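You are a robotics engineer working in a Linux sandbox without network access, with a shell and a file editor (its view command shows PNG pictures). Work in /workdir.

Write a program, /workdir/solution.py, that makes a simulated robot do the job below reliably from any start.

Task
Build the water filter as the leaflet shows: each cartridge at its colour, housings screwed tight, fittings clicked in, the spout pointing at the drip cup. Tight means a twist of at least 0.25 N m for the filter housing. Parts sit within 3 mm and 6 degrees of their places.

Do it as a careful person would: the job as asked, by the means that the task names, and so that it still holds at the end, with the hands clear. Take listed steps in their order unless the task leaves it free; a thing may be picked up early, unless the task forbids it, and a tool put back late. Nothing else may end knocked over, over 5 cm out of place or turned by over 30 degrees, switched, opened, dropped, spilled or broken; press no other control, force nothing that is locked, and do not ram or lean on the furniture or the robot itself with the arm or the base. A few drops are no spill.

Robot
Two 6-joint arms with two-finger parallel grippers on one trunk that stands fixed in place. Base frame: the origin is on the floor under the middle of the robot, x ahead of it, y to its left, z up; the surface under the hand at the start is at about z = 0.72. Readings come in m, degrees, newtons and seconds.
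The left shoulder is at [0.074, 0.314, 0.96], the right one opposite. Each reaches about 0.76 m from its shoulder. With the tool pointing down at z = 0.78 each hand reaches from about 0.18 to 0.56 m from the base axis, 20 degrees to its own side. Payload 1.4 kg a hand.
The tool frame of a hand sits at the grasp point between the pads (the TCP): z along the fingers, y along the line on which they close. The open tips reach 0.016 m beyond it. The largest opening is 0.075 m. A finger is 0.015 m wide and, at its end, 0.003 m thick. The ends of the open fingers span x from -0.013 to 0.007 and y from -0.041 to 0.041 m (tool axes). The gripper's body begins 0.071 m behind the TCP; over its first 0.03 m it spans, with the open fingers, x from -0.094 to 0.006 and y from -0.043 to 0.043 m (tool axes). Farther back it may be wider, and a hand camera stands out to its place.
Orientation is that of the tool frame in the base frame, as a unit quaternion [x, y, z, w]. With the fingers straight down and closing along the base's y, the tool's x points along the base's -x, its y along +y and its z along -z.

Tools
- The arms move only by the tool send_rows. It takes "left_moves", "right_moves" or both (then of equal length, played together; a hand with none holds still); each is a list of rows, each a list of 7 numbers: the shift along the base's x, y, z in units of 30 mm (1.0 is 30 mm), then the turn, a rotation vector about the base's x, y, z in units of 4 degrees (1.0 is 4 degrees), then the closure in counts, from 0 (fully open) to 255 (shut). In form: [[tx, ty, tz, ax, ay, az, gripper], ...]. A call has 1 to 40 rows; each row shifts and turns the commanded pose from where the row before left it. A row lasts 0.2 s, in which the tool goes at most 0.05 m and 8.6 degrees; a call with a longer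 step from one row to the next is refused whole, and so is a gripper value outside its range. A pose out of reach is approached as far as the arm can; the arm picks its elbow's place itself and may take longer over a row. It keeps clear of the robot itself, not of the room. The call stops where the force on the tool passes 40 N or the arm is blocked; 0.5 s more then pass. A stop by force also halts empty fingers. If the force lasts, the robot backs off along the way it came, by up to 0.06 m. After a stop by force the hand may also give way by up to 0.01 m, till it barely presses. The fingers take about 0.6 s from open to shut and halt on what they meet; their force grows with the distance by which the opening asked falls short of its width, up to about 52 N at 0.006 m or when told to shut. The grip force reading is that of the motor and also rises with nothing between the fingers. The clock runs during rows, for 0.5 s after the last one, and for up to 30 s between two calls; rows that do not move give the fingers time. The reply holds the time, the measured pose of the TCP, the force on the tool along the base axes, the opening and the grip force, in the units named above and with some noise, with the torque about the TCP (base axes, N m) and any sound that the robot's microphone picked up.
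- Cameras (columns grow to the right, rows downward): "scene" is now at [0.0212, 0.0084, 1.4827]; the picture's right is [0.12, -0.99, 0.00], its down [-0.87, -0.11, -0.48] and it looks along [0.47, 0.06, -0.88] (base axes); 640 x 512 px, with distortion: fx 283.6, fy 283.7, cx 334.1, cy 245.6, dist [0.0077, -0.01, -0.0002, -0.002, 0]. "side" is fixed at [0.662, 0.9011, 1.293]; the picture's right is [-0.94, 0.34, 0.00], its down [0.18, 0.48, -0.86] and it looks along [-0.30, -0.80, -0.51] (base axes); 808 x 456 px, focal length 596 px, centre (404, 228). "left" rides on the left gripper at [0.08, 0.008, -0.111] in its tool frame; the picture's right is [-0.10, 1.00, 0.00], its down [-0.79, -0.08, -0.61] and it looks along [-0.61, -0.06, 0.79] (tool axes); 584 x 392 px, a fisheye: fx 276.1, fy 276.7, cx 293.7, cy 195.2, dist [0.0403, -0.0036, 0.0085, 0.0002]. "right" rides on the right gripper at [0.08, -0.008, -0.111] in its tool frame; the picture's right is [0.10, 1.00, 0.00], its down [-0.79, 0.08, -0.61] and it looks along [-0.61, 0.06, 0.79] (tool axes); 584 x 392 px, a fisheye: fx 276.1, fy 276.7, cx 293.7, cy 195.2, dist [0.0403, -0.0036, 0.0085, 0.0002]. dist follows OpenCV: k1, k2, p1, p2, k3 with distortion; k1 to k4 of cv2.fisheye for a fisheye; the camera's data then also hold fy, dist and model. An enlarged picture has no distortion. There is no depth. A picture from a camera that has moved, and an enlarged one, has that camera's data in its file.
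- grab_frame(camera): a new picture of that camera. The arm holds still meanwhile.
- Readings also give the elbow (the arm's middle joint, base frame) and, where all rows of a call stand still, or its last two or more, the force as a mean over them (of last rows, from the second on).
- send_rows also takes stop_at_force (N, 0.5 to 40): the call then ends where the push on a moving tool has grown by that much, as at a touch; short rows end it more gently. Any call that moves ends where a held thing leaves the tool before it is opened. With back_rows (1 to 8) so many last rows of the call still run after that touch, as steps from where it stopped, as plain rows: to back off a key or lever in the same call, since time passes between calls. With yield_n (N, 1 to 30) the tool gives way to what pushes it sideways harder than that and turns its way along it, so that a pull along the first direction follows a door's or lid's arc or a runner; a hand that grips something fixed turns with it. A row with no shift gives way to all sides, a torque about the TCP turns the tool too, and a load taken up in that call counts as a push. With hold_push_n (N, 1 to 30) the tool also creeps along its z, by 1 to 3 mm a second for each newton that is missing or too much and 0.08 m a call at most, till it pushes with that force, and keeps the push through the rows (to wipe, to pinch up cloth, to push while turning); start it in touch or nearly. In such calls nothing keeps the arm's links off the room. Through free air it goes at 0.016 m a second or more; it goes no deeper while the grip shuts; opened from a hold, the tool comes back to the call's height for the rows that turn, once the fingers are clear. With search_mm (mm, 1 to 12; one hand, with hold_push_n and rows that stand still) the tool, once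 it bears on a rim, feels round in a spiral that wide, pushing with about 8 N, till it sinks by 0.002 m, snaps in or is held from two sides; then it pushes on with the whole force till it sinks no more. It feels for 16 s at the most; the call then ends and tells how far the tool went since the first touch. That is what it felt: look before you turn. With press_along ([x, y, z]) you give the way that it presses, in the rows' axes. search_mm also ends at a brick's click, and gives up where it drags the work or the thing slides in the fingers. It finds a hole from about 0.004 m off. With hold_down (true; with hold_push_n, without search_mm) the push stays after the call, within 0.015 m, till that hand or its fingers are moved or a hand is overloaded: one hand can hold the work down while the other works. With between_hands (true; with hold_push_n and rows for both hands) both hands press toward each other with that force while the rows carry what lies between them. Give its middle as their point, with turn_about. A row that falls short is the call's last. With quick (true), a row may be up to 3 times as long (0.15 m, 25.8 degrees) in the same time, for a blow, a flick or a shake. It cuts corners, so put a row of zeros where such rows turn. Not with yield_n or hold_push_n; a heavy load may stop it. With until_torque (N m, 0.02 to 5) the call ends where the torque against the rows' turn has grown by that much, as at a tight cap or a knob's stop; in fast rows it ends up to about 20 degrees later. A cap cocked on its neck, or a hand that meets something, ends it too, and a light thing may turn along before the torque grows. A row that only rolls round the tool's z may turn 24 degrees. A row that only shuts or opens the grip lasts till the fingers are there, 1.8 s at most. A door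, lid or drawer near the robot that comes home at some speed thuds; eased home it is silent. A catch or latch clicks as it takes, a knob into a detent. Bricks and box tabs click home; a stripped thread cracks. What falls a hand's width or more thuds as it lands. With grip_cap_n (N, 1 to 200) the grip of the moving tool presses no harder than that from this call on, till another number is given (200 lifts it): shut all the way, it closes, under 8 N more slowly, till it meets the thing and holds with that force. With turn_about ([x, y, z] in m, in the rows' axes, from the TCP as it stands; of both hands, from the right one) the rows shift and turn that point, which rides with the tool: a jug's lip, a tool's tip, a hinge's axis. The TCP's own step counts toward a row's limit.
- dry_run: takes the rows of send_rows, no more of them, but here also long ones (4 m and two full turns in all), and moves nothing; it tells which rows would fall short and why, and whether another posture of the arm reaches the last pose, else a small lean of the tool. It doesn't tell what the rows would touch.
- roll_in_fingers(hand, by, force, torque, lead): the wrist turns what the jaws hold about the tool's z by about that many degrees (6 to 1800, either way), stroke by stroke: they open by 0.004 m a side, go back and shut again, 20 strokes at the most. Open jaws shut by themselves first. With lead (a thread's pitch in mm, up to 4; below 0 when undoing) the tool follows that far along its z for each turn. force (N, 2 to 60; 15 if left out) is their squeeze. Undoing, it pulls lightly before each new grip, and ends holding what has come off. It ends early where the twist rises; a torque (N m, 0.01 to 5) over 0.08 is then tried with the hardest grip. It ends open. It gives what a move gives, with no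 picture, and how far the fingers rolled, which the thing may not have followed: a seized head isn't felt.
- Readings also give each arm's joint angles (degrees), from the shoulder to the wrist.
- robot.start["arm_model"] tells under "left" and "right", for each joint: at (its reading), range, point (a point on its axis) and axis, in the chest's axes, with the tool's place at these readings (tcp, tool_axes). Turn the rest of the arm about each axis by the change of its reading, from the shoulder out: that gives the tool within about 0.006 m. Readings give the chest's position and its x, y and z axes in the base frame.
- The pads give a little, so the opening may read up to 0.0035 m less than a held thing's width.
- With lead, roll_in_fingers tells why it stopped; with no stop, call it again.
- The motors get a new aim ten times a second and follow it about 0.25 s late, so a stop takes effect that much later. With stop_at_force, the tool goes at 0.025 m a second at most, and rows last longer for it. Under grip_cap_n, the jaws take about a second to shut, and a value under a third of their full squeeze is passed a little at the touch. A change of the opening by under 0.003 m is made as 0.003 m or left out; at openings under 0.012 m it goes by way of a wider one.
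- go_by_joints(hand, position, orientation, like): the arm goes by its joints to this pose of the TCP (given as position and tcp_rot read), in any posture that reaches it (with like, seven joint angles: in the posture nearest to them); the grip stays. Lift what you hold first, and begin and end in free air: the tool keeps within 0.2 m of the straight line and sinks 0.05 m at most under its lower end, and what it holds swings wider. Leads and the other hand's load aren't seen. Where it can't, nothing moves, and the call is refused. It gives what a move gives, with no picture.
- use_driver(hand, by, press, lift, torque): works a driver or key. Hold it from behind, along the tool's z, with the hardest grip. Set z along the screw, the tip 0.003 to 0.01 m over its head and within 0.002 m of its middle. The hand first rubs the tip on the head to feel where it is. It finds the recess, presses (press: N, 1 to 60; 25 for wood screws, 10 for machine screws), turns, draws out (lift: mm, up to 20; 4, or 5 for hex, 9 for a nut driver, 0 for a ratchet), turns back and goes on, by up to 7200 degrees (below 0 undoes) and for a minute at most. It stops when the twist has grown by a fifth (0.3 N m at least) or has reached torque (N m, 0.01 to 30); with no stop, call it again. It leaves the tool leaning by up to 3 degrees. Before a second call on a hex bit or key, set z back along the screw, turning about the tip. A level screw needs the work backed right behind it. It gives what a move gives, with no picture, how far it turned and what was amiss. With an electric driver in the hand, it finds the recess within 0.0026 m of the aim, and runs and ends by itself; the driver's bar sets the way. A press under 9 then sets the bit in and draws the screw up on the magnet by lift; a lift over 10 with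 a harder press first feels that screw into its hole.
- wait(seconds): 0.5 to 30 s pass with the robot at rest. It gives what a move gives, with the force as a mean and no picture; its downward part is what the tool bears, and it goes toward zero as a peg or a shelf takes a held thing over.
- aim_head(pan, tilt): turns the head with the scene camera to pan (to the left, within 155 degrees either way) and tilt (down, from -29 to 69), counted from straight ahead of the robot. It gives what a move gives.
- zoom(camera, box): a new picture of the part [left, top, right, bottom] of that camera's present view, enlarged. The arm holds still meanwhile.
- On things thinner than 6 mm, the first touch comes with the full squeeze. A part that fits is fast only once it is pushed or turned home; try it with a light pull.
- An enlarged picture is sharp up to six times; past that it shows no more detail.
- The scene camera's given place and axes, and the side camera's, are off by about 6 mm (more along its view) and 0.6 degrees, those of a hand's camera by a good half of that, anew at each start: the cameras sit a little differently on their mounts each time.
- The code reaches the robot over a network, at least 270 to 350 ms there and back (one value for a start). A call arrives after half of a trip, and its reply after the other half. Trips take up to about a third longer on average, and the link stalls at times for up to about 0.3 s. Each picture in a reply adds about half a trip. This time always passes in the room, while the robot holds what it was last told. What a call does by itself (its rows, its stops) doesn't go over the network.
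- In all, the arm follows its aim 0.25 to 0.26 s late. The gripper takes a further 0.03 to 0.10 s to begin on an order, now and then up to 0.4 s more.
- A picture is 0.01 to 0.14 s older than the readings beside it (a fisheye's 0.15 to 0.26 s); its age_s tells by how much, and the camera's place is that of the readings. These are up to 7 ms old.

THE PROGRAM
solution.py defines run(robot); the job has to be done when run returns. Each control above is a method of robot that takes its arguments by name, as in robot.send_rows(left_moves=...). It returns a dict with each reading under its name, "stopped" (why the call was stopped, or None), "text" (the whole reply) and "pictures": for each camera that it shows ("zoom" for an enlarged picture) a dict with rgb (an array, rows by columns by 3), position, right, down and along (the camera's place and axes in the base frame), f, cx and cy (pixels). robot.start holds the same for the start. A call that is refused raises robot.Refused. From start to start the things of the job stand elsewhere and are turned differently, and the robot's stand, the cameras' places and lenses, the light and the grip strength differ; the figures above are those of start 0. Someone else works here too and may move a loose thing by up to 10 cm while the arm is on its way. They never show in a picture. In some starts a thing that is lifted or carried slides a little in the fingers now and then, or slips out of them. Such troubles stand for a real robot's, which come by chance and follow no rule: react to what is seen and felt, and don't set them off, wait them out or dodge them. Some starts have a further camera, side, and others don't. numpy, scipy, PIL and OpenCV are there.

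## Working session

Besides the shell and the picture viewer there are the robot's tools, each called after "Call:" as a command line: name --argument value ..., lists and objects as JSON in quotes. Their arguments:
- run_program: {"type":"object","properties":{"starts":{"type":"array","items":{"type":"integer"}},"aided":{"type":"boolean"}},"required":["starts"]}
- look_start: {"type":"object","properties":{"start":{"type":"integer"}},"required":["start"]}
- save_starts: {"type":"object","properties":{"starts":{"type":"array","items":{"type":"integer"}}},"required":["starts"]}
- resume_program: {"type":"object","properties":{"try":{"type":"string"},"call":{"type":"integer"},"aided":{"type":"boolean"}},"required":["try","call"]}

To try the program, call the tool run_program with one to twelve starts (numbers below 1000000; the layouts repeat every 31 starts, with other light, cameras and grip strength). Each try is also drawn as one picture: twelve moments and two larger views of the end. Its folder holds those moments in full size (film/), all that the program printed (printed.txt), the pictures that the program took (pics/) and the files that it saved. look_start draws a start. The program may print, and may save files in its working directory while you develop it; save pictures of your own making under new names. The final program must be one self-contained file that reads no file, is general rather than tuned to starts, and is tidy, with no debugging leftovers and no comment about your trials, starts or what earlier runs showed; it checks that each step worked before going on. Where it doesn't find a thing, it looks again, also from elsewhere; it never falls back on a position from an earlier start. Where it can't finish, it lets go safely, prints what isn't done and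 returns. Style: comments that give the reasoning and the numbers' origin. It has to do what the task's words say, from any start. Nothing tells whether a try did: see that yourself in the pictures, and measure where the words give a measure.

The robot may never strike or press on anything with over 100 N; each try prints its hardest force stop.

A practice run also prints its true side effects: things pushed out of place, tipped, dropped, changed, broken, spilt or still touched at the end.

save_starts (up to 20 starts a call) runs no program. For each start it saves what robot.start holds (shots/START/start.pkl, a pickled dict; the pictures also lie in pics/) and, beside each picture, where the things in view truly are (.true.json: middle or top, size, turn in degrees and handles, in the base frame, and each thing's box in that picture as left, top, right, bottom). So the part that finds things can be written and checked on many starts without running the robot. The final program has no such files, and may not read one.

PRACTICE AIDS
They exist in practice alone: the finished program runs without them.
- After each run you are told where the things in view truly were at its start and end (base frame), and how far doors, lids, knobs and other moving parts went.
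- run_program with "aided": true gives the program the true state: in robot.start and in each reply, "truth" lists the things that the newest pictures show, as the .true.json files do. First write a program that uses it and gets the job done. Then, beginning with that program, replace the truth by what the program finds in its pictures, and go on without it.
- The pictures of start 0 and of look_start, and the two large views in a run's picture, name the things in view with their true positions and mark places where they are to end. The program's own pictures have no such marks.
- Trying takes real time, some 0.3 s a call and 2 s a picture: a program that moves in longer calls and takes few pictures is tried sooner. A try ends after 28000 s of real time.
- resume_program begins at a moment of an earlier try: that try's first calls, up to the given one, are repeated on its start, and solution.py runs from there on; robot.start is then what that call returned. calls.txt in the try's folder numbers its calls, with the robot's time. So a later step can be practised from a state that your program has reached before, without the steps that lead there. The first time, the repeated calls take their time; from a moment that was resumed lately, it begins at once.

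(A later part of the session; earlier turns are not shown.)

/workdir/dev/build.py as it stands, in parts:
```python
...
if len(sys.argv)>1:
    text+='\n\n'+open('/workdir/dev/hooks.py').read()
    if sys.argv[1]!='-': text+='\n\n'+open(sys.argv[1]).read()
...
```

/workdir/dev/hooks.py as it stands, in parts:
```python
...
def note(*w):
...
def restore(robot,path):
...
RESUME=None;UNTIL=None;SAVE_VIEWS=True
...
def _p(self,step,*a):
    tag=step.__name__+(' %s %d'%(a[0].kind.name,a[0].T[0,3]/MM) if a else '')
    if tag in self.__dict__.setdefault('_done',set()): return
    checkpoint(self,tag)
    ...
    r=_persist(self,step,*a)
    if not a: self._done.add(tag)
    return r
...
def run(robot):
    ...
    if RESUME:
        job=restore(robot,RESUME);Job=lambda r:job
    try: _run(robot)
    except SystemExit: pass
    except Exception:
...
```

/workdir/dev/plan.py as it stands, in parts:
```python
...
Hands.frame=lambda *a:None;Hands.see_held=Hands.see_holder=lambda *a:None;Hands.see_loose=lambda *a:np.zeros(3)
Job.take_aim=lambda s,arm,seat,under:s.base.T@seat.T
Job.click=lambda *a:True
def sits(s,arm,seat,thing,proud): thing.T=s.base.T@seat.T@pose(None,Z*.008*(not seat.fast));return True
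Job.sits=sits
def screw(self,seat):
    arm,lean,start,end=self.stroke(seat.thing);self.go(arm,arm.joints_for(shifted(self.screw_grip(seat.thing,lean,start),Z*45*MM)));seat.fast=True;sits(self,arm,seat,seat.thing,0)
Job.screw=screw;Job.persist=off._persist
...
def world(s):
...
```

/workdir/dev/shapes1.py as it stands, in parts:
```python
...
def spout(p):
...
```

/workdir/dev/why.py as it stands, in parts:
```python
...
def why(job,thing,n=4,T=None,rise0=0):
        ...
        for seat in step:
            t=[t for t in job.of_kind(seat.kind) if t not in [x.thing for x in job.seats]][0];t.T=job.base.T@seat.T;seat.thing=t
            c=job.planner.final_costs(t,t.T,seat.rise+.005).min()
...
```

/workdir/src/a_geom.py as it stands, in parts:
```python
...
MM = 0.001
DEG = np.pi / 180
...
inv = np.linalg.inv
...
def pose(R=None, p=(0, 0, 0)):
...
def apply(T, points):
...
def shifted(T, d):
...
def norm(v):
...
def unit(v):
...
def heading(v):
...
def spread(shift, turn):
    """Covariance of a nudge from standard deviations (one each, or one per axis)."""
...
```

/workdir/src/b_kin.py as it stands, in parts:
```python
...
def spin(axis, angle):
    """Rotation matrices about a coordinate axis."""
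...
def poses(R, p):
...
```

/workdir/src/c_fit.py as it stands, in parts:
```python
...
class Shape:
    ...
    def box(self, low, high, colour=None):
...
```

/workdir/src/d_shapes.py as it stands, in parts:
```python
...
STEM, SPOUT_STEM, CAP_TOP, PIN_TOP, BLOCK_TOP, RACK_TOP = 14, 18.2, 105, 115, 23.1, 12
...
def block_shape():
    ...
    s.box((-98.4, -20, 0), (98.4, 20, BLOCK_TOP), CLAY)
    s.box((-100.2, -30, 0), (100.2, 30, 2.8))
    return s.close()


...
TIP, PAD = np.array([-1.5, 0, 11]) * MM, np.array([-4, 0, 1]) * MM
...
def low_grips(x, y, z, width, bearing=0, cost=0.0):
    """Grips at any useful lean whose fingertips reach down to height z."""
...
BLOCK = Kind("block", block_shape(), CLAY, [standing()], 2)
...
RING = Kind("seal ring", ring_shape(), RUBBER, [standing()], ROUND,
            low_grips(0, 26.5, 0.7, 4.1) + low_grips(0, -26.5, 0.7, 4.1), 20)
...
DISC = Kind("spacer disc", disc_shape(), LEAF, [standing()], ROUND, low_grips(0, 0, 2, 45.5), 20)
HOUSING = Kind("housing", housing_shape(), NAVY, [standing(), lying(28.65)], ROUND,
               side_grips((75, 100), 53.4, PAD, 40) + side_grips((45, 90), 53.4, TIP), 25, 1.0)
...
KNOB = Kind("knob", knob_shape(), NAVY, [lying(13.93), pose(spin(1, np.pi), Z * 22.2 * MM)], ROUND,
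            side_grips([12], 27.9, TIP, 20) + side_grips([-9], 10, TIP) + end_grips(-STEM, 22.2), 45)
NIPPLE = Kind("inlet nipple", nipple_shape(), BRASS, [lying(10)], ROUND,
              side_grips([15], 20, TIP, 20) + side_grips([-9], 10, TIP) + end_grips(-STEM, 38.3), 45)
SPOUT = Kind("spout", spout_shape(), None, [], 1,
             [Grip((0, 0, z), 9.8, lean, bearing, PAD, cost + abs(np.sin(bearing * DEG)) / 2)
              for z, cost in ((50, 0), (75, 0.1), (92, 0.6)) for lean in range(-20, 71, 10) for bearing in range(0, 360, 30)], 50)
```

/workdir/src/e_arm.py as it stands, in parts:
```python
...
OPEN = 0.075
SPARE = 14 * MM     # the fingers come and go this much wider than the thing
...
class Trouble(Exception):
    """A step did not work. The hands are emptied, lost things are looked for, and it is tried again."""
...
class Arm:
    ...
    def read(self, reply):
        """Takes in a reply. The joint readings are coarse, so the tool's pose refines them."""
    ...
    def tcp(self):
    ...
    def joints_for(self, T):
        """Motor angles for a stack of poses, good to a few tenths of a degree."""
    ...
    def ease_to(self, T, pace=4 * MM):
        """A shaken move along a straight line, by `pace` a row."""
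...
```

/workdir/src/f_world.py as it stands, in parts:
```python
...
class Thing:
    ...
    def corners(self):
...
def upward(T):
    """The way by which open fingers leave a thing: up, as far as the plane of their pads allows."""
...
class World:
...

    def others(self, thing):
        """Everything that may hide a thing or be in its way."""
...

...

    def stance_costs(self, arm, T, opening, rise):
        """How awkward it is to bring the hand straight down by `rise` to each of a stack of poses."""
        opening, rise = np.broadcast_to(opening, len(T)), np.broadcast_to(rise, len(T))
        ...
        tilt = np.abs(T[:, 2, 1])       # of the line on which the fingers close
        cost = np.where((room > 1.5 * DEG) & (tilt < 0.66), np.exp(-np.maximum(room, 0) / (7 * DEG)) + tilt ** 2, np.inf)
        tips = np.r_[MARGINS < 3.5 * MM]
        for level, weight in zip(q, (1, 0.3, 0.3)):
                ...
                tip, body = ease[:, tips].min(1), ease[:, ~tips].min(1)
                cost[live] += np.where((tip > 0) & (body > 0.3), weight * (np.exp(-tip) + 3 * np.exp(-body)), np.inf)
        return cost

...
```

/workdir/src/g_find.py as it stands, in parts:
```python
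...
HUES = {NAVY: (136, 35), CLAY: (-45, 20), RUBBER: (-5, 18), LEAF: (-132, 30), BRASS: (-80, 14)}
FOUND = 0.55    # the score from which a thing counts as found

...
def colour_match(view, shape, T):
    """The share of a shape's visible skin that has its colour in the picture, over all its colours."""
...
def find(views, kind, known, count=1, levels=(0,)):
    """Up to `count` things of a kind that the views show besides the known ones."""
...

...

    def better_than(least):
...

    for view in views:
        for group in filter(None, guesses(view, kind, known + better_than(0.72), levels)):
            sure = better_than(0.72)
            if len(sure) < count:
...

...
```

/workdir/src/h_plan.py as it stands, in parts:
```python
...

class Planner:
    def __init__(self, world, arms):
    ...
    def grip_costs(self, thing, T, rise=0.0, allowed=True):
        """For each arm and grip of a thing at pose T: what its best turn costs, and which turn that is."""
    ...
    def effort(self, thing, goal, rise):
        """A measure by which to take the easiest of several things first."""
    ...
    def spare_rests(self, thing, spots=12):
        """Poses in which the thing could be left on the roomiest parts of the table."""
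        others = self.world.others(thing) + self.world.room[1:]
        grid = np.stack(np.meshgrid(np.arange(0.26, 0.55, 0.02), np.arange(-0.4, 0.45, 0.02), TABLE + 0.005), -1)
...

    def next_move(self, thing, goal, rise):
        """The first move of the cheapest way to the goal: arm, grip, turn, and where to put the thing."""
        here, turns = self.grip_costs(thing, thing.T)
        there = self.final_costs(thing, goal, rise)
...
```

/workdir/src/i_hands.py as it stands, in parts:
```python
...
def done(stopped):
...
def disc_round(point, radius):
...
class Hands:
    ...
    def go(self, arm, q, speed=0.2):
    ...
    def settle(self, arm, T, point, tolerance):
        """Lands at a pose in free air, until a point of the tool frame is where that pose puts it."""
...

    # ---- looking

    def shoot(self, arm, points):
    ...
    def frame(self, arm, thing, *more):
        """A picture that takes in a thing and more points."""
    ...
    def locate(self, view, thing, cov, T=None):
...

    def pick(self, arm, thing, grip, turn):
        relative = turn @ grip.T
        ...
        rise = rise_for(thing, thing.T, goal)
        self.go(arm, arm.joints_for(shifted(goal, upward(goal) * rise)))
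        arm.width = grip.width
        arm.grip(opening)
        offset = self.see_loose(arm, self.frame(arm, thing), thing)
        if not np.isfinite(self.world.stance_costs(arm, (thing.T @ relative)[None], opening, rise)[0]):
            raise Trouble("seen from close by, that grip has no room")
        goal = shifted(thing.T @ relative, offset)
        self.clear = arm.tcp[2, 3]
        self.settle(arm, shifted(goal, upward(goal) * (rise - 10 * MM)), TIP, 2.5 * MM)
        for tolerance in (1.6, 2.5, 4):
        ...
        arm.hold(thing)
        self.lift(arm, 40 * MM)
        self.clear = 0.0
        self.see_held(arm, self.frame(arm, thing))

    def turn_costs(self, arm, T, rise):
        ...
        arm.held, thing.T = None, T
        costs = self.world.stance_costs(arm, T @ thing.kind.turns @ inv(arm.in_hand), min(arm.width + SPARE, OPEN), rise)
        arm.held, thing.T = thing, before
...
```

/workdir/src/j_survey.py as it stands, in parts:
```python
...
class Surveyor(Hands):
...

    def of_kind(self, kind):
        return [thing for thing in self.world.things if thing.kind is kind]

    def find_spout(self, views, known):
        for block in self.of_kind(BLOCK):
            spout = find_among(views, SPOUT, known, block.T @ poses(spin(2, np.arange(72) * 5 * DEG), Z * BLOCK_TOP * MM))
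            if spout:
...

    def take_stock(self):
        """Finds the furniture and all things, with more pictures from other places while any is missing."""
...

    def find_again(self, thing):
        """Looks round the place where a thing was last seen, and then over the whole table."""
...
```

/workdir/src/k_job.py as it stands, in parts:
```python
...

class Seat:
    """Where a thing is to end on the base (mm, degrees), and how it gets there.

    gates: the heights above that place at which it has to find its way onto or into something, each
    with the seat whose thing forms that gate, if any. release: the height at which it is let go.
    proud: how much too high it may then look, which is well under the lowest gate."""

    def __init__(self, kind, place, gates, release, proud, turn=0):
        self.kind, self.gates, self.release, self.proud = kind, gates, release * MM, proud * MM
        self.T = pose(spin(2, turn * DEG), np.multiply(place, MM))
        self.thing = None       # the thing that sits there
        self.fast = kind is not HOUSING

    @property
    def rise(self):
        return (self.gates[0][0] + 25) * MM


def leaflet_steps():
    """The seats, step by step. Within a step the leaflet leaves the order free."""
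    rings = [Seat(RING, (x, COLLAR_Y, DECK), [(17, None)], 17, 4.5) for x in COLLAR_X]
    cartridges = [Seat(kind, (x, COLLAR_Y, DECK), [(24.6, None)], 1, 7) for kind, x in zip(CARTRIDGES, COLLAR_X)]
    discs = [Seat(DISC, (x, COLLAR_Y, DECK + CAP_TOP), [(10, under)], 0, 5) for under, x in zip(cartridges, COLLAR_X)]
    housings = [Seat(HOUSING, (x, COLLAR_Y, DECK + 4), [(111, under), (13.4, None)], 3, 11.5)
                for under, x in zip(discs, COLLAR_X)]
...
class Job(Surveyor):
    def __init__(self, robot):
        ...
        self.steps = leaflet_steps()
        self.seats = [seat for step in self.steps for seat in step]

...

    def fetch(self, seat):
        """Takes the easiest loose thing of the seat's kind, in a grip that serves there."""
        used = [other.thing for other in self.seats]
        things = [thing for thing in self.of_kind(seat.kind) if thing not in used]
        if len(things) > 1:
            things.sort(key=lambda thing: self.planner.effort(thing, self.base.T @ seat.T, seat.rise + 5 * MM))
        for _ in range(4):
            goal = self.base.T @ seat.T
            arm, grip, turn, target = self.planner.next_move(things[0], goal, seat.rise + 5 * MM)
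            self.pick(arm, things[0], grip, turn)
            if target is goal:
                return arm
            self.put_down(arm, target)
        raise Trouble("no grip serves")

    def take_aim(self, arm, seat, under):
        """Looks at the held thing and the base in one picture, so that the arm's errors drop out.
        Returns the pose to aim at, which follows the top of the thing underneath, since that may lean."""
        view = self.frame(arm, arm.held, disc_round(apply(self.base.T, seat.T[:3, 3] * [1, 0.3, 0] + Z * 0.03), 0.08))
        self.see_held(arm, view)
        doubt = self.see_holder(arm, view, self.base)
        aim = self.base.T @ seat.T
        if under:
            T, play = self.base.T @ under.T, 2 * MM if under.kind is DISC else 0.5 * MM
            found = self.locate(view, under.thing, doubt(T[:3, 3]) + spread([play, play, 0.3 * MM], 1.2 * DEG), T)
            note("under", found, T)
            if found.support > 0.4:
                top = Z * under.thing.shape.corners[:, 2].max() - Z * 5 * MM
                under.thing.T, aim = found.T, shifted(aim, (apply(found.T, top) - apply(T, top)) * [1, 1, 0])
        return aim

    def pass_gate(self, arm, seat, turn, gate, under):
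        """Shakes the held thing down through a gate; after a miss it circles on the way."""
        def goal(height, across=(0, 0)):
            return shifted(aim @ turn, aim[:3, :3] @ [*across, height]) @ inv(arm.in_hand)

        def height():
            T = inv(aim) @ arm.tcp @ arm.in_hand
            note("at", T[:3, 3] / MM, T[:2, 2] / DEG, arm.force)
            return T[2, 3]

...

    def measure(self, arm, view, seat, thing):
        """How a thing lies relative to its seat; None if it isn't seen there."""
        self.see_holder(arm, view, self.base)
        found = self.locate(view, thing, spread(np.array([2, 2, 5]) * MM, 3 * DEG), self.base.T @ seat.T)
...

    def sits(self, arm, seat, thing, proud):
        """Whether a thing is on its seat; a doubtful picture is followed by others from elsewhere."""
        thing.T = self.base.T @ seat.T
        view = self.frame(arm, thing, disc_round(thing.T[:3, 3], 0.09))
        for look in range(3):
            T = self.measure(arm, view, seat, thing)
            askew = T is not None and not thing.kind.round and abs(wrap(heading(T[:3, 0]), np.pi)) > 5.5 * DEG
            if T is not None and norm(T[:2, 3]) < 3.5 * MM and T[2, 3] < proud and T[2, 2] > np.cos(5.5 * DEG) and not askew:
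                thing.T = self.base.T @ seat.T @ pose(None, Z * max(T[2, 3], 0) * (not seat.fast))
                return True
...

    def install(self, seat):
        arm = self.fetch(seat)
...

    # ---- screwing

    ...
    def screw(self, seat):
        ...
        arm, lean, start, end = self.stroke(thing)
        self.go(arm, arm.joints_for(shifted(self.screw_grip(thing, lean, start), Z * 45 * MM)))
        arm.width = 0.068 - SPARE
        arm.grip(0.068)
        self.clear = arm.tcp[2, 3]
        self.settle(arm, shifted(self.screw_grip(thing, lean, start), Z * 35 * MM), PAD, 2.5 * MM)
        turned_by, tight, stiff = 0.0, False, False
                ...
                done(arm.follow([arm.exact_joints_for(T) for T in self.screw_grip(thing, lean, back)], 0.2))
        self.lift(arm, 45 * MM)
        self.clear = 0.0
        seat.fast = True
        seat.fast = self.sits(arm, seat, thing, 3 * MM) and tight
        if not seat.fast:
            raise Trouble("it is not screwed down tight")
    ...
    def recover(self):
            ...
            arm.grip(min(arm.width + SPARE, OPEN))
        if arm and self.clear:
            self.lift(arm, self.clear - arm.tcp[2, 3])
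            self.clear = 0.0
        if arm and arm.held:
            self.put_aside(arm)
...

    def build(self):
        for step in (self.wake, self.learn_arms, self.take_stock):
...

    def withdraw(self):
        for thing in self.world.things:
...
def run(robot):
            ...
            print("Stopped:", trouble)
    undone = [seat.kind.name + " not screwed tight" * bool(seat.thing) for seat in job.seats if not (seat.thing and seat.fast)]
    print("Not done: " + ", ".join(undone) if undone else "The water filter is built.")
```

View /workdir/pics/s.png

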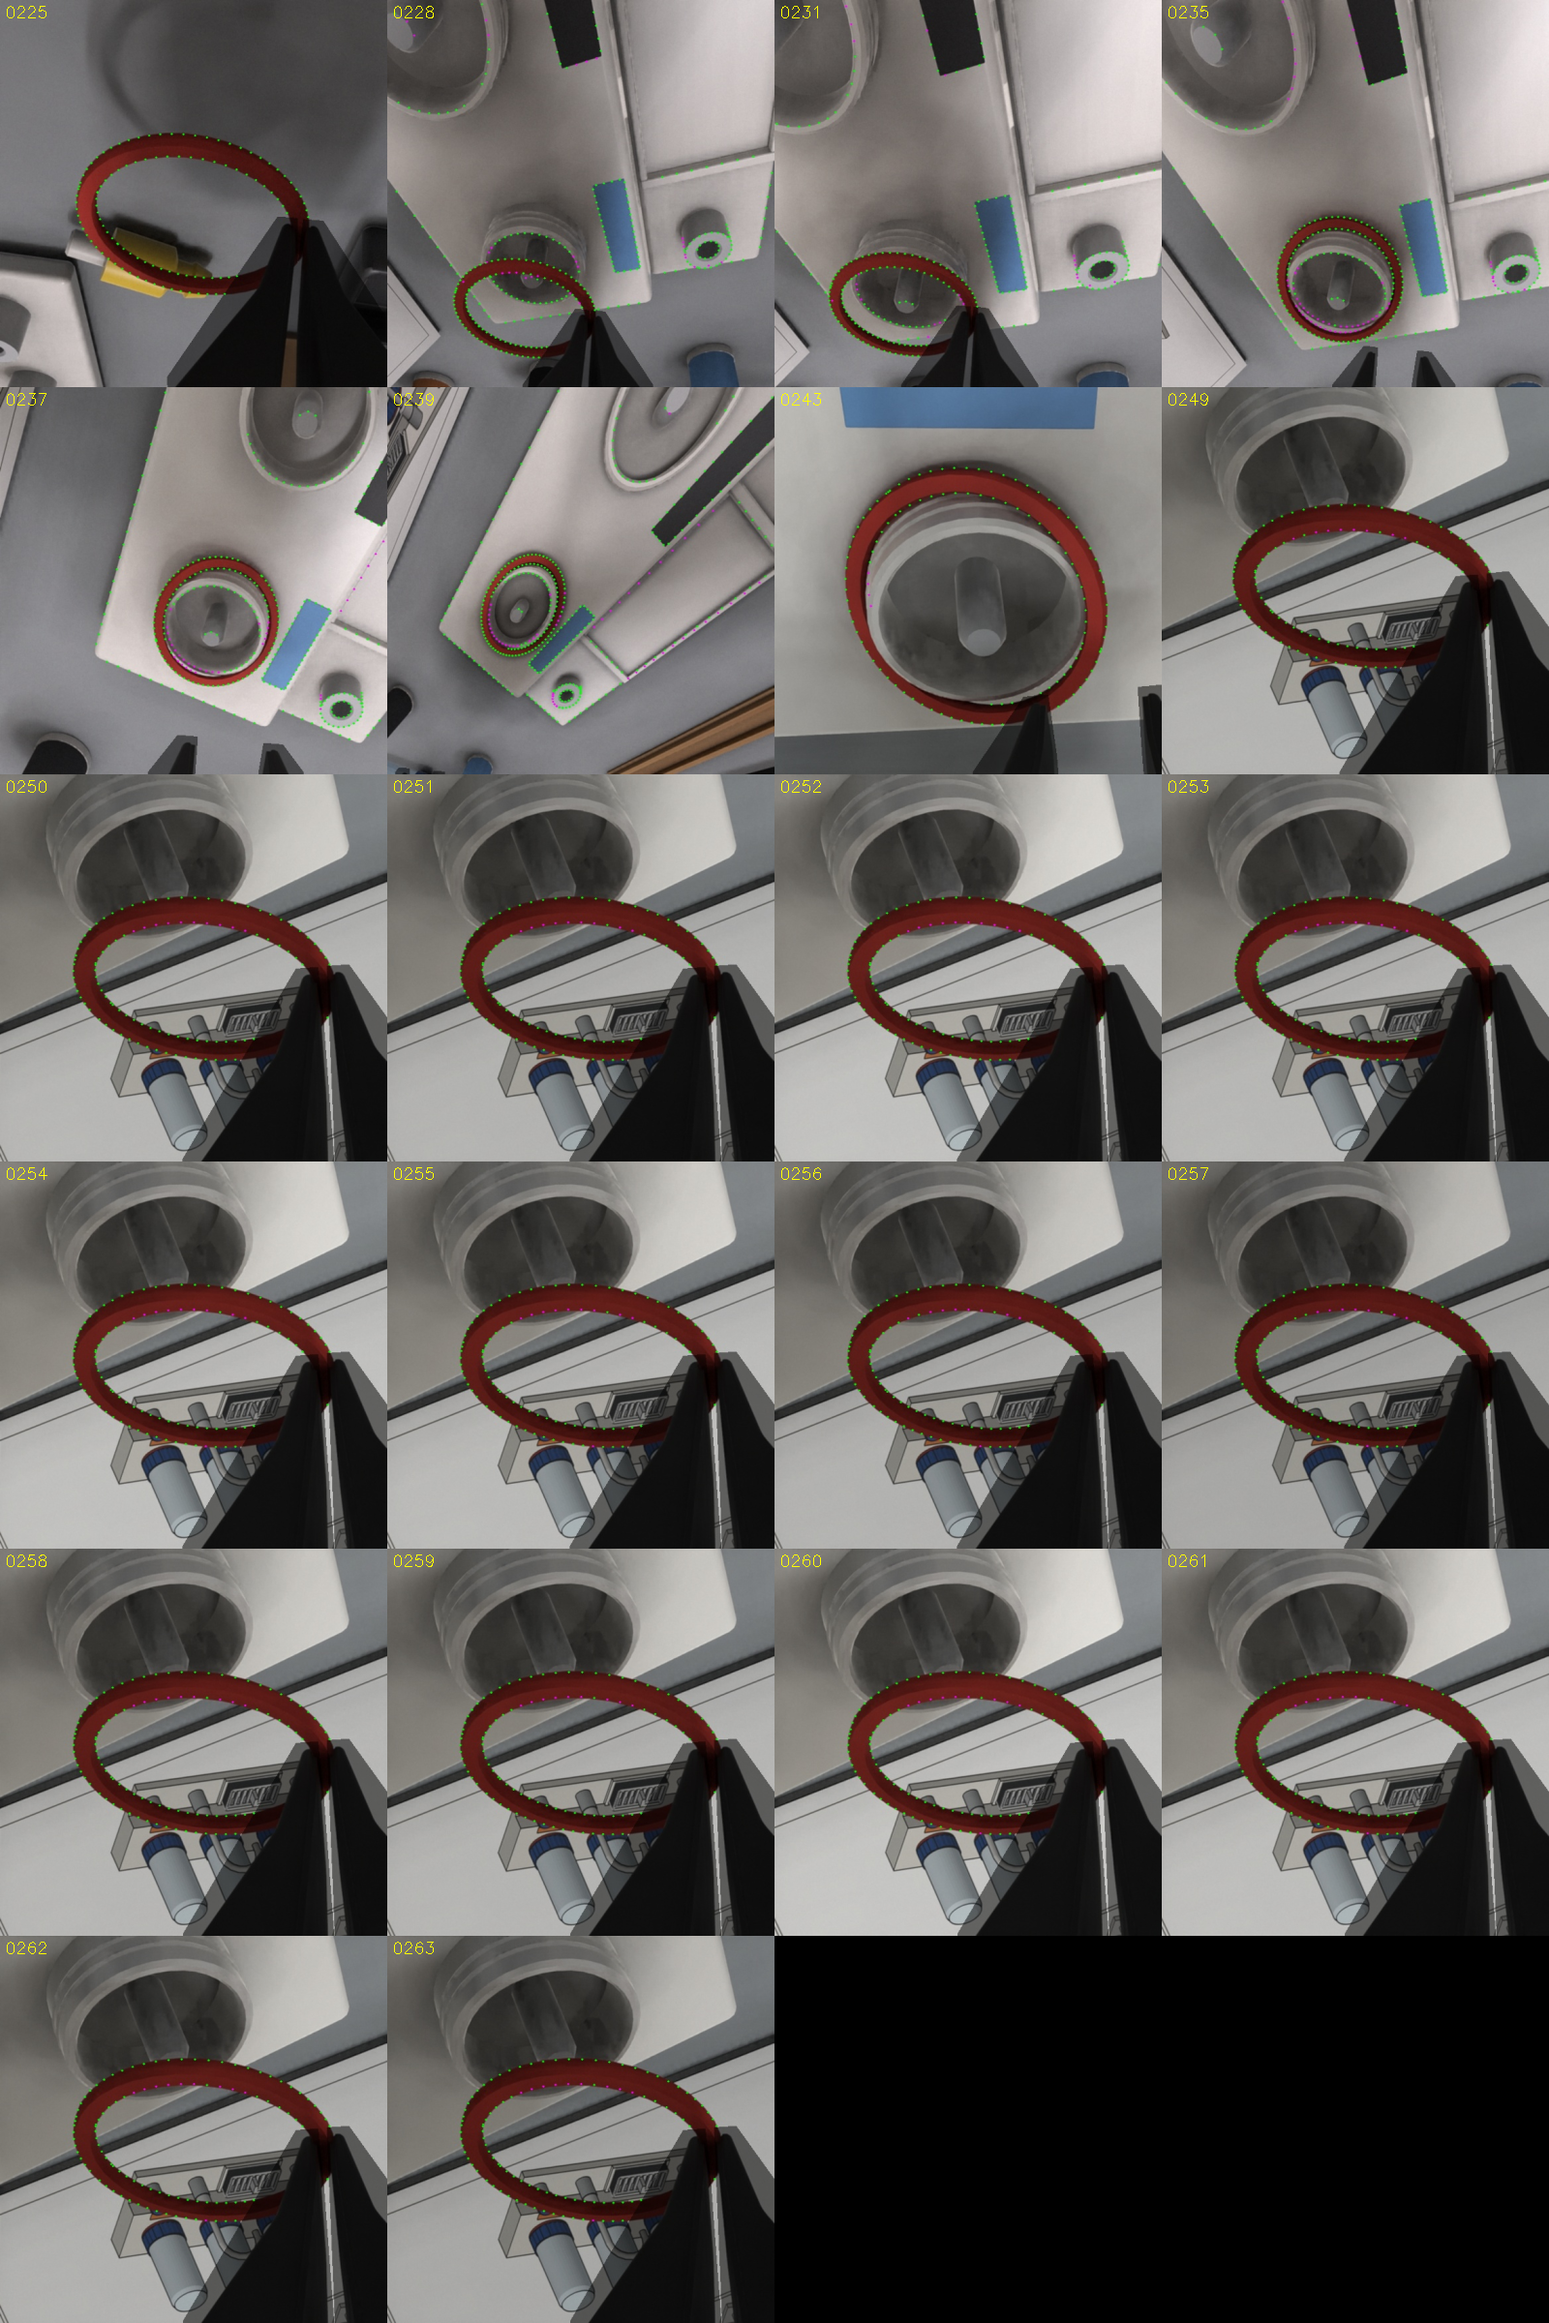

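```bash
cd /workdir; python3 - <<'E'
import re
def sub(f,a,b,n=1):
    t=open(f).read();assert a in t,(f,a);open(f,'w').write(t.replace(a,b) if n==0 else t.replace(a,b,n))
# world
sub('src/f_world.py','''    def others(self, thing):''','''    def of_kind(self, kind):
        return [thing for thing in self.things if thing.kind is kind]

    def others(self, thing):''')
sub('src/f_world.py','''    def stance_costs(self, arm, T, opening, rise):
        """How awkward it is to bring the hand straight down by `rise` to each of a stack of poses."""''','''    def stance_costs(self, arm, T, opening, rise, lenient=False):
        """How awkward it is to bring the hand straight down by `rise` to each of a stack of poses. What
        was planned with a margin is checked leniently later, when things are measured a little off."""''')
sub('src/f_world.py','''        cost = np.where((room > 1.5 * DEG) & (tilt < 0.66), np.exp(-np.maximum(room, 0) / (7 * DEG)) + tilt ** 2, np.inf)
''','''        least_room, least_tip, least_body = (0.1 * DEG, -1.4, -0.1) if lenient else (2.5 * DEG, 0, 0.3)
        cost = np.where((room > least_room) & (tilt < 0.66), np.exp(-np.abs(room) / (7 * DEG)) + tilt ** 2, np.inf)
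''')
sub('src/f_world.py','''                cost[live] += np.where((tip > 0) & (body > 0.3), weight * (np.exp(-tip) + 3 * np.exp(-body)), np.inf)''',
'''                fits = (tip > least_tip) & (body > least_body)
                cost[live[fits]] += weight * (np.exp(-tip[fits]) + 3 * np.exp(-body[fits]))
                cost[live[~fits]] = np.inf''')
# find
sub('src/g_find.py','known + better_than(0.72), levels)):\n            sure = better_than(0.72)','known + better_than(SURE), levels)):\n            sure = better_than(SURE)')
sub('src/g_find.py','FOUND = 0.55     # the score from which a thing counts as found','FOUND, SURE = 0.55, 0.88    # scores from which a thing counts as found, and no better pose is sought')
# planner
sub('src/h_plan.py','''        """Poses in which the thing could be left on the roomiest parts of the table."""
''','''        """Poses in which the thing could be left: on the roomiest parts of the table, or for the spout,
        which can't stand, in its block."""
        if thing.kind is SPOUT:
            return list(spout_stands(self.world.of_kind(BLOCK)[0], 12))
''')
sub('src/h_plan.py','''class Planner:''','''def spout_stands(block, count):
    return block.T @ poses(spin(2, np.arange(count) * 2 * np.pi / count), Z * BLOCK_TOP * MM)


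class Planner:''')
sub('src/h_plan.py','''    def next_move(self, thing, goal, rise):
        """The first move of the cheapest way to the goal: arm, grip, turn, and where to put the thing."""
        here, turns = self.grip_costs(thing, thing.T)''','''    def next_move(self, thing, lift, goal, rise):
        """The first move of the cheapest way to the goal: arm, grip, turn, and where to put the thing."""
        here, turns = self.grip_costs(thing, thing.T, lift)''')
# hands
sub('src/i_hands.py','def pick(self, arm, thing, grip, turn):','def pick(self, arm, thing, grip, turn, lift):')
sub('src/i_hands.py','self.lift(arm, 40 * MM)\n        self.clear = 0.0\n        self.see_held','self.lift(arm, lift)\n        self.clear = 0.0\n        self.see_held')
sub('src/i_hands.py','(thing.T @ relative)[None], opening, rise)[0]','(thing.T @ relative)[None], opening, rise, True)[0]')
sub('src/i_hands.py','''        costs = self.world.stance_costs(arm, T @ thing.kind.turns @ inv(arm.in_hand), min(arm.width + SPARE, OPEN), rise)''','''        tcp = T @ thing.kind.turns @ inv(arm.in_hand)
        costs = self.world.stance_costs(arm, tcp, min(arm.width + SPARE, OPEN), rise, True)''')
# survey
t=open('src/j_survey.py').read()
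t=t.replace('''    def of_kind(self, kind):
        return [thing for thing in self.world.things if thing.kind is kind]

''','').replace('self.of_kind','self.world.of_kind')
t=t.replace('block.T @ poses(spin(2, np.arange(72) * 5 * DEG), Z * BLOCK_TOP * MM)','spout_stands(block, 72)')
t=t.replace('''                if len(self.world.of_kind(kind)) < count:
                    world.things += find(views, kind, world.others(None), count - len(self.world.of_kind(kind)),
                                         (RACK_TOP, 0) if kind is RING else (0,))
''','''                for _ in range(count):      # things that touch show as one patch, until one of them is known
                    lacking = count - len(world.of_kind(kind))
                    if lacking:
                        world.things += find(views, kind, world.others(None), lacking, (RACK_TOP, 0)[kind is not RING:])
''')
a=t.index('    def take_stock');b=t.index('    def find_again')
t=t[:a]+t[a:b].replace('self.world.of_kind','world.of_kind')+t[b:]
open('src/j_survey.py','w').write(t)
sub('src/d_shapes.py','''    s.box((-100.2, -30, 0), (100.2, 30, 2.8))
''','''    s.box((-100.2, -30, 0), (100.2, 30, 2.8))
    s.twins = [pose(None, X * k * MM) for k in (-20, -10, 10, 20)]
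''')
t=open('src/k_job.py').read()
a=t.index('class Seat');b=t.index('def leaflet_steps')
t=t[:a]+'''class Seat:
    """Where a thing is to end on its holder (mm, degrees), and how it gets there.

    gates: the heights above that place at which it has to find its way onto or into something, each
    with the seat whose thing forms that gate, if any. release: the height at which it is let go.
    proud: how much too high it may then look, which is well under the lowest gate."""

    def __init__(self, kind, place, gates, release, proud, turn=0):
        self.kind, self.gates, self.release, self.proud = kind, gates, release * MM, proud * MM
        self.T = pose(spin(2, turn * DEG), np.multiply(place, MM))
        self.rise = (gates[0][0] + 25 - max(release, 0)) * MM      # from the release to free air
        self.holder = self.thing = None
        self.placed = self.done = False     # a housing is placed first and screwed down afterwards

    @property
    def place(self):
        return self.holder.T @ self.T

    @property
    def release_place(self):
        return shifted(self.place, Z * max(self.release, 0))


'''+t[b:]
a=t.index('    def fetch');b=t.index('    def pass_gate')
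t=t[:a]+'''    def fetch(self, seat):
        """Takes the seat's thing, or else the easiest loose one of its kind, in a grip that serves there."""
        rise, used = seat.rise + 5 * MM, [other.thing for other in self.seats]
        thing = seat.thing or min((thing for thing in self.world.of_kind(seat.kind) if thing not in used),
                                  key=lambda thing: self.planner.effort(thing, seat.release_place, rise))
        for _ in range(4):
            goal, lift = seat.release_place, max(40 * MM, seat.rise if thing.holder else 0)
            arm, grip, turn, target = self.planner.next_move(thing, lift, goal, rise)
            self.pick(arm, thing, grip, turn, lift)
            if target is goal:
                return arm
            self.put_down(arm, target)
        raise Trouble("no grip serves")

    def put_down(self, arm, T):
        if arm.held.kind is not SPOUT:
            return super().put_down(arm, T)
        block = self.world.of_kind(BLOCK)[0]
        seat = Seat(SPOUT, Z * BLOCK_TOP, [(SPOUT_STEM, None)], 0, 0, heading((inv(block.T) @ T)[:3, 0]) / DEG)
        seat.holder, spout = block, arm.held
        self.set_on(arm, seat)
        self.let_go(arm)
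        spout.T, spout.holder = seat.place, block

    def take_aim(self, arm, seat, under):
        """Looks at the held thing and the holder in one picture, so that the arm's errors drop out.
        Returns the pose to aim at, which follows the top of the thing underneath, since that may lean."""
        middle = apply(seat.holder.T, seat.T[:3, 3] * [1, 0.3, 0] + Z * 0.03)
        view = self.frame(arm, arm.held, disc_round(middle, 0.08))
        self.see_held(arm, view)
        doubt = self.see_holder(arm, view, seat.holder)
        aim = seat.place
        if under:
            T, play = under.place, 2 * MM if under.kind is DISC else 0.5 * MM
            found = self.locate(view, under.thing, doubt(T[:3, 3]) + spread([play, play, 0.3 * MM], 1.2 * DEG), T)
            note("under", found, T)
            if found.support > 0.4:
                top = Z * under.thing.shape.corners[:, 2].max() - Z * 5 * MM
                under.thing.T, aim = found.T, shifted(aim, (apply(found.T, top) - apply(T, top)) * [1, 1, 0])
            elif colour_match(view, under.thing.shape, T) < 0.2:
                under.placed, under.done, under.thing.lost = False, False, True
                raise Trouble("the %s has left its place" % under.kind.name)
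        return aim

'''+t[b:]
t=t.replace('self.base.T @ seat.T','seat.place')
a=t.index('    def install');b=t.index('    # ---- screwing')
t=t[:a]+'''    def set_on(self, arm, seat):
        turn = self.bring(arm, seat.release_place, seat.rise)
        for k, (gate, under) in enumerate(seat.gates):
            goal = self.pass_gate(arm, seat, turn, gate * MM, under)
            lower = (seat.gates[k + 1][0] + 17) * MM if k + 1 < len(seat.gates) else seat.release
            if lower < gate * MM - 9 * MM:
                done(arm.ease_to(goal(lower)))

    def press_ring(self, seat):
        """A ring may hang askew on the thread. Open fingers that straddle the collar push it down."""
        ring, opening = seat.thing, 0.051
        slope, ring.T = unit(ring.T[:3, 2] * [1, 1, 0]), seat.place
        grips = np.array([turn @ grip.T for grip in low_grips(0, 0, 4.5, 0) for turn in RING.turns])
        costs = {arm: self.world.stance_costs(arm, seat.place @ grips, opening, 40 * MM, True)
                 - 2 * np.abs((seat.place @ grips)[:, :3, 1] @ slope) for arm in self.arms.values()}
        arm = min(costs, key=lambda arm: costs[arm].min())
        grip = grips[np.argmin(costs[arm])]
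        self.hover(arm, seat.place @ grip, 40 * MM, opening)
        self.see_holder(arm, self.frame(arm, ring, disc_round(ring.centre, 0.08)), self.base)
        self.settle(arm, shifted(seat.place @ grip, Z * 22 * MM), TIP, 1.2 * MM)
        done(arm.ease_to(seat.place @ grip, 2 * MM))
        self.rise_clear(arm)
        return arm

    def install(self, seat):
        arm = self.fetch(seat)
        thing = seat.thing = arm.held
        self.set_on(arm, seat)
        clicked = thing.kind not in (KNOB, NIPPLE, SPOUT) or self.click(arm)
        self.let_go(arm)
        thing.holder = self.base
        seat.placed = self.sits(arm, seat, seat.proud) and clicked
        for _ in range(2):
            if thing.kind is RING and not (seat.placed or thing.lost) and norm((thing.T - seat.place)[:2, 3]) < 5 * MM:
                seat.placed = self.sits(self.press_ring(seat), seat, seat.proud)
        if not seat.placed:
            raise Trouble("it does not sit as it should")
        seat.done = thing.kind is not HOUSING

'''+t[b:]
t=t.replace('def measure(self, arm, view, seat, thing):\n        """How a thing lies relative to its seat; None if it isn\'t seen there."""\n','def measure(self, arm, view, seat):\n        """How a seat\'s thing lies relative to it; None if it isn\'t seen there."""\n        thing = seat.thing\n')
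t=t.replace('''    def sits(self, arm, seat, thing, proud):
        """Whether a thing is on its seat; a doubtful picture is followed by others from elsewhere."""
''','''    def sits(self, arm, seat, proud):
        """Whether a thing is on its seat; a doubtful picture is followed by others from elsewhere."""
        thing = seat.thing
''').replace('self.measure(arm, view, seat, thing)','self.measure(arm, view, seat)').replace("max(T[2, 3], 0) * (not seat.fast))","max(T[2, 3], 0) * (thing.kind is HOUSING))")
t=t.replace('''        self.go(arm, arm.joints_for(shifted(self.screw_grip(thing, lean, start), Z * 45 * MM)))
        arm.width = 0.068 - SPARE
        arm.grip(0.068)
        self.clear = arm.tcp[2, 3]
''','''        self.hover(arm, self.screw_grip(thing, lean, start), 45 * MM, 0.068)
''')
t=t.replace('''        self.lift(arm, 45 * MM)
        self.clear = 0.0
        seat.fast = True
        seat.fast = self.sits(arm, seat, thing, 3 * MM) and tight
        if not seat.fast:''','''        self.rise_clear(arm)
        seat.done = self.sits(arm, seat, 3 * MM) and tight
        if not seat.done:''')
t=t.replace('''        if arm and self.clear:
            self.lift(arm, self.clear - arm.tcp[2, 3])
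            self.clear = 0.0
''','''        if arm:
            self.rise_clear(arm)
''')
a=t.index('    def build');b=t.index('    def withdraw')
t=t[:a]+'''    def advance(self):
        """Works on the first seat that is not done."""
        seat = next(seat for seat in self.seats if not seat.done)
        note("SEAT", seat.kind.name, seat.T[0, 3] / MM, seat.placed)
        (self.screw if seat.placed else self.install)(seat)

    def build(self):
        for step in (self.wake, self.learn_arms, self.take_stock):
            self.persist(step)
        for seat in self.seats:
            seat.holder = self.base
        for step in self.steps:
            # Far seats first, as seen from where the things lie, so that none is built in.
            source = np.mean([thing.centre for seat in step for thing in self.world.of_kind(seat.kind)], 0)
            step.sort(key=lambda seat: -norm(seat.place[:3, 3] - source))
        self.seats = sum(self.steps, [])
        for _ in range(2 * len(self.seats)):
            if not all(seat.done for seat in self.seats):
                self.persist(self.advance)

'''+t[b:]
t=t.replace('''[seat.kind.name + " not screwed tight" * bool(seat.thing) for seat in job.seats if not (seat.thing and seat.fast)]''','''[seat.kind.name + " (not screwed tight)" * seat.placed for seat in job.seats if not seat.done]''')
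t=t.replace("self.seats = [seat for step in self.steps for seat in step]","self.seats = sum(self.steps, [])")
open('src/k_job.py','w').write(t)
sub('src/i_hands.py','''    # ---- looking
''','''    def hover(self, arm, T, rise, opening):
        """Goes to `rise` above a pose that lies among things, and sets the fingers for it."""
        self.go(arm, arm.joints_for(shifted(T, upward(T) * rise)))
        arm.width = opening - SPARE
        arm.grip(opening)
        self.clear = arm.tcp[2, 3]

    def rise_clear(self, arm):
        if self.clear:
            self.lift(arm, self.clear - arm.tcp[2, 3])
        self.clear = 0.0

    # ---- looking
''')
sub('src/i_hands.py','''        self.go(arm, arm.joints_for(shifted(goal, upward(goal) * rise)))
        arm.width = grip.width
        arm.grip(opening)
''','''        self.hover(arm, goal, rise, opening)
        arm.width = grip.width
''')
sub('src/i_hands.py','''        self.clear = arm.tcp[2, 3]
        self.settle(arm, shifted(goal, upward''','''        self.settle(arm, shifted(goal, upward''')
sub('dev/hooks.py',"""tag=step.__name__+(' %s %d'%(a[0].kind.name,a[0].T[0,3]/MM) if a else '')""","""tag=step.__name__
    if tag=='advance': x=next(x for x in self.seats if not x.done);a1=1;tag='%s %s %d'%('screw' if x.placed else 'install',x.kind.name,x.T[0,3]/MM)""")
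sub('dev/hooks.py',"if not a: self._done.add(tag)","if ' ' not in tag: self._done.add(tag)")
sub('dev/hooks.py',"        job=restore(robot,RESUME);Job=lambda r:job\n","        job=restore(robot,RESUME);Job=lambda r:job\n        if 'take_stock' in job._done and job.seats[0].holder: job.steps=[[x] for x in job.seats]\n")
t=open('dev/plan.py').read()
t=t.replace("s.base.T@seat.T\n","seat.place\n").replace("def sits(s,arm,seat,thing,proud): thing.T=s.base.T@seat.T@pose(None,Z*.008*(not seat.fast));return True","def sits(s,arm,seat,proud): seat.thing.T=seat.place@pose(None,Z*.008*(proud>.01));return True").replace("seat.fast=True;sits(self,arm,seat,seat.thing,0)","seat.done=True;sits(self,arm,seat,0)")
open('dev/plan.py','w').write(t)
for f in ('dev/det.py','dev/why.py'): t=open(f).read();open(f,'w').write(t.replace('job.of_kind','job.world.of_kind'))
E
python3 dev/build.py -; (timeout 560 python3 dev/plan.py 9 12 > /tmp/a.txt 2>&1 & timeout 560 python3 dev/plan.py 16 0 > /tmp/b.txt 2>&1; wait); cat /tmp/a.txt /tmp/b.txt | sed -E 's/(ring|cart|disc):[01]\S+ //g'
```

```text
9 cpu 23 rows 3023 hous:0.8r31 S0.9r10/210 hous:1.2l33 S1.1r29/150 hous:0.5l57> hous:0.7l32 S1.1l29/150 cup:0.8r22 grid:4.5r12 knob:0.7r16> knob:0.9l12 nipp:3.7r11 spou:2.6r240
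12 cpu 23 rows 3086 hous:0.6l33 S1.1r40/150 hous:0.8l31 S1.2r29/139 hous:1.0l14 S1.1l29/150 cup:0.5r12> cup:1.0r24 grid:1.0l9> grid:2.7r9 knob:1.3r37> knob:0.9l12 nipp:0.7r2> nipp:1.2r12 !no grip serves! STOPPED
16 cpu 24 rows 3001 hous:0.7l32 S1.1r40/150 hous:0.8l31 S1.0l10/210 hous:0.5l52> hous:0.7l32 S1.0l10/210 cup:0.8r24 grid:2.6l10 knob:0.5r37> knob:1.8l12 nipp:1.4r20> nipp:2.0r12 !no grip serves! STOPPED
0 cpu 21 rows 3072 hous:0.8l31 S1.4r40/119 hous:0.9l30 S1.3l29/130 hous:0.6l71> hous:0.7l32 S1.2l29/140 cup:0.8l24 grid:2.5l10 nipp:2.2r35> nipp:1.7r12 knob:0.6r14> knob:0.9r12 spou:1.1r312Traceback (most recent call last):
  File "<stdin>", line 23, in <module>
  File "<stdin>", line 3, in sub
AssertionError: ('src/g_find.py', 'FOUND = 0.55     # the score from which a thing counts as found')
```

```bash
cd /workdir; d=$(ls -td /tmp/bash_jobs.*/*/ | sed -n 2p); ls -la $d; grep -n "^FOUND" src/g_find.py; grep -l "press_ring" -r /tmp 2>/dev/null | head
```

```text
total 164
drwxr-xr-x  8 agent agent   4096 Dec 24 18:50 .
drwxr-xr-x 22 root  root    4096 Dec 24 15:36 ..
drwxr-xr-x  3 agent agent   4096 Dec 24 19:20 dev
-rw-r--r--  1 agent agent    798 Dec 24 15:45 kin0.py
-rw-r--r--  1 agent agent    919 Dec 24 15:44 lay.py
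drwxr-xr-x  2 agent agent   4096 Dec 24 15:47 pics
drwxr-xr-x 47 agent agent   4096 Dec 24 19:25 runs
drwxr-xr-x 33 agent agent   4096 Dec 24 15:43 shots
-rw-r--r--  1 agent agent 120762 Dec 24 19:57 solution.py
drwxr-xr-x  2 agent agent   4096 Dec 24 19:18 src
drwxr-xr-x  3 agent agent   4096 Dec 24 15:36 start0
8:FOUND = 0.55    # the score from which a thing counts as found
```

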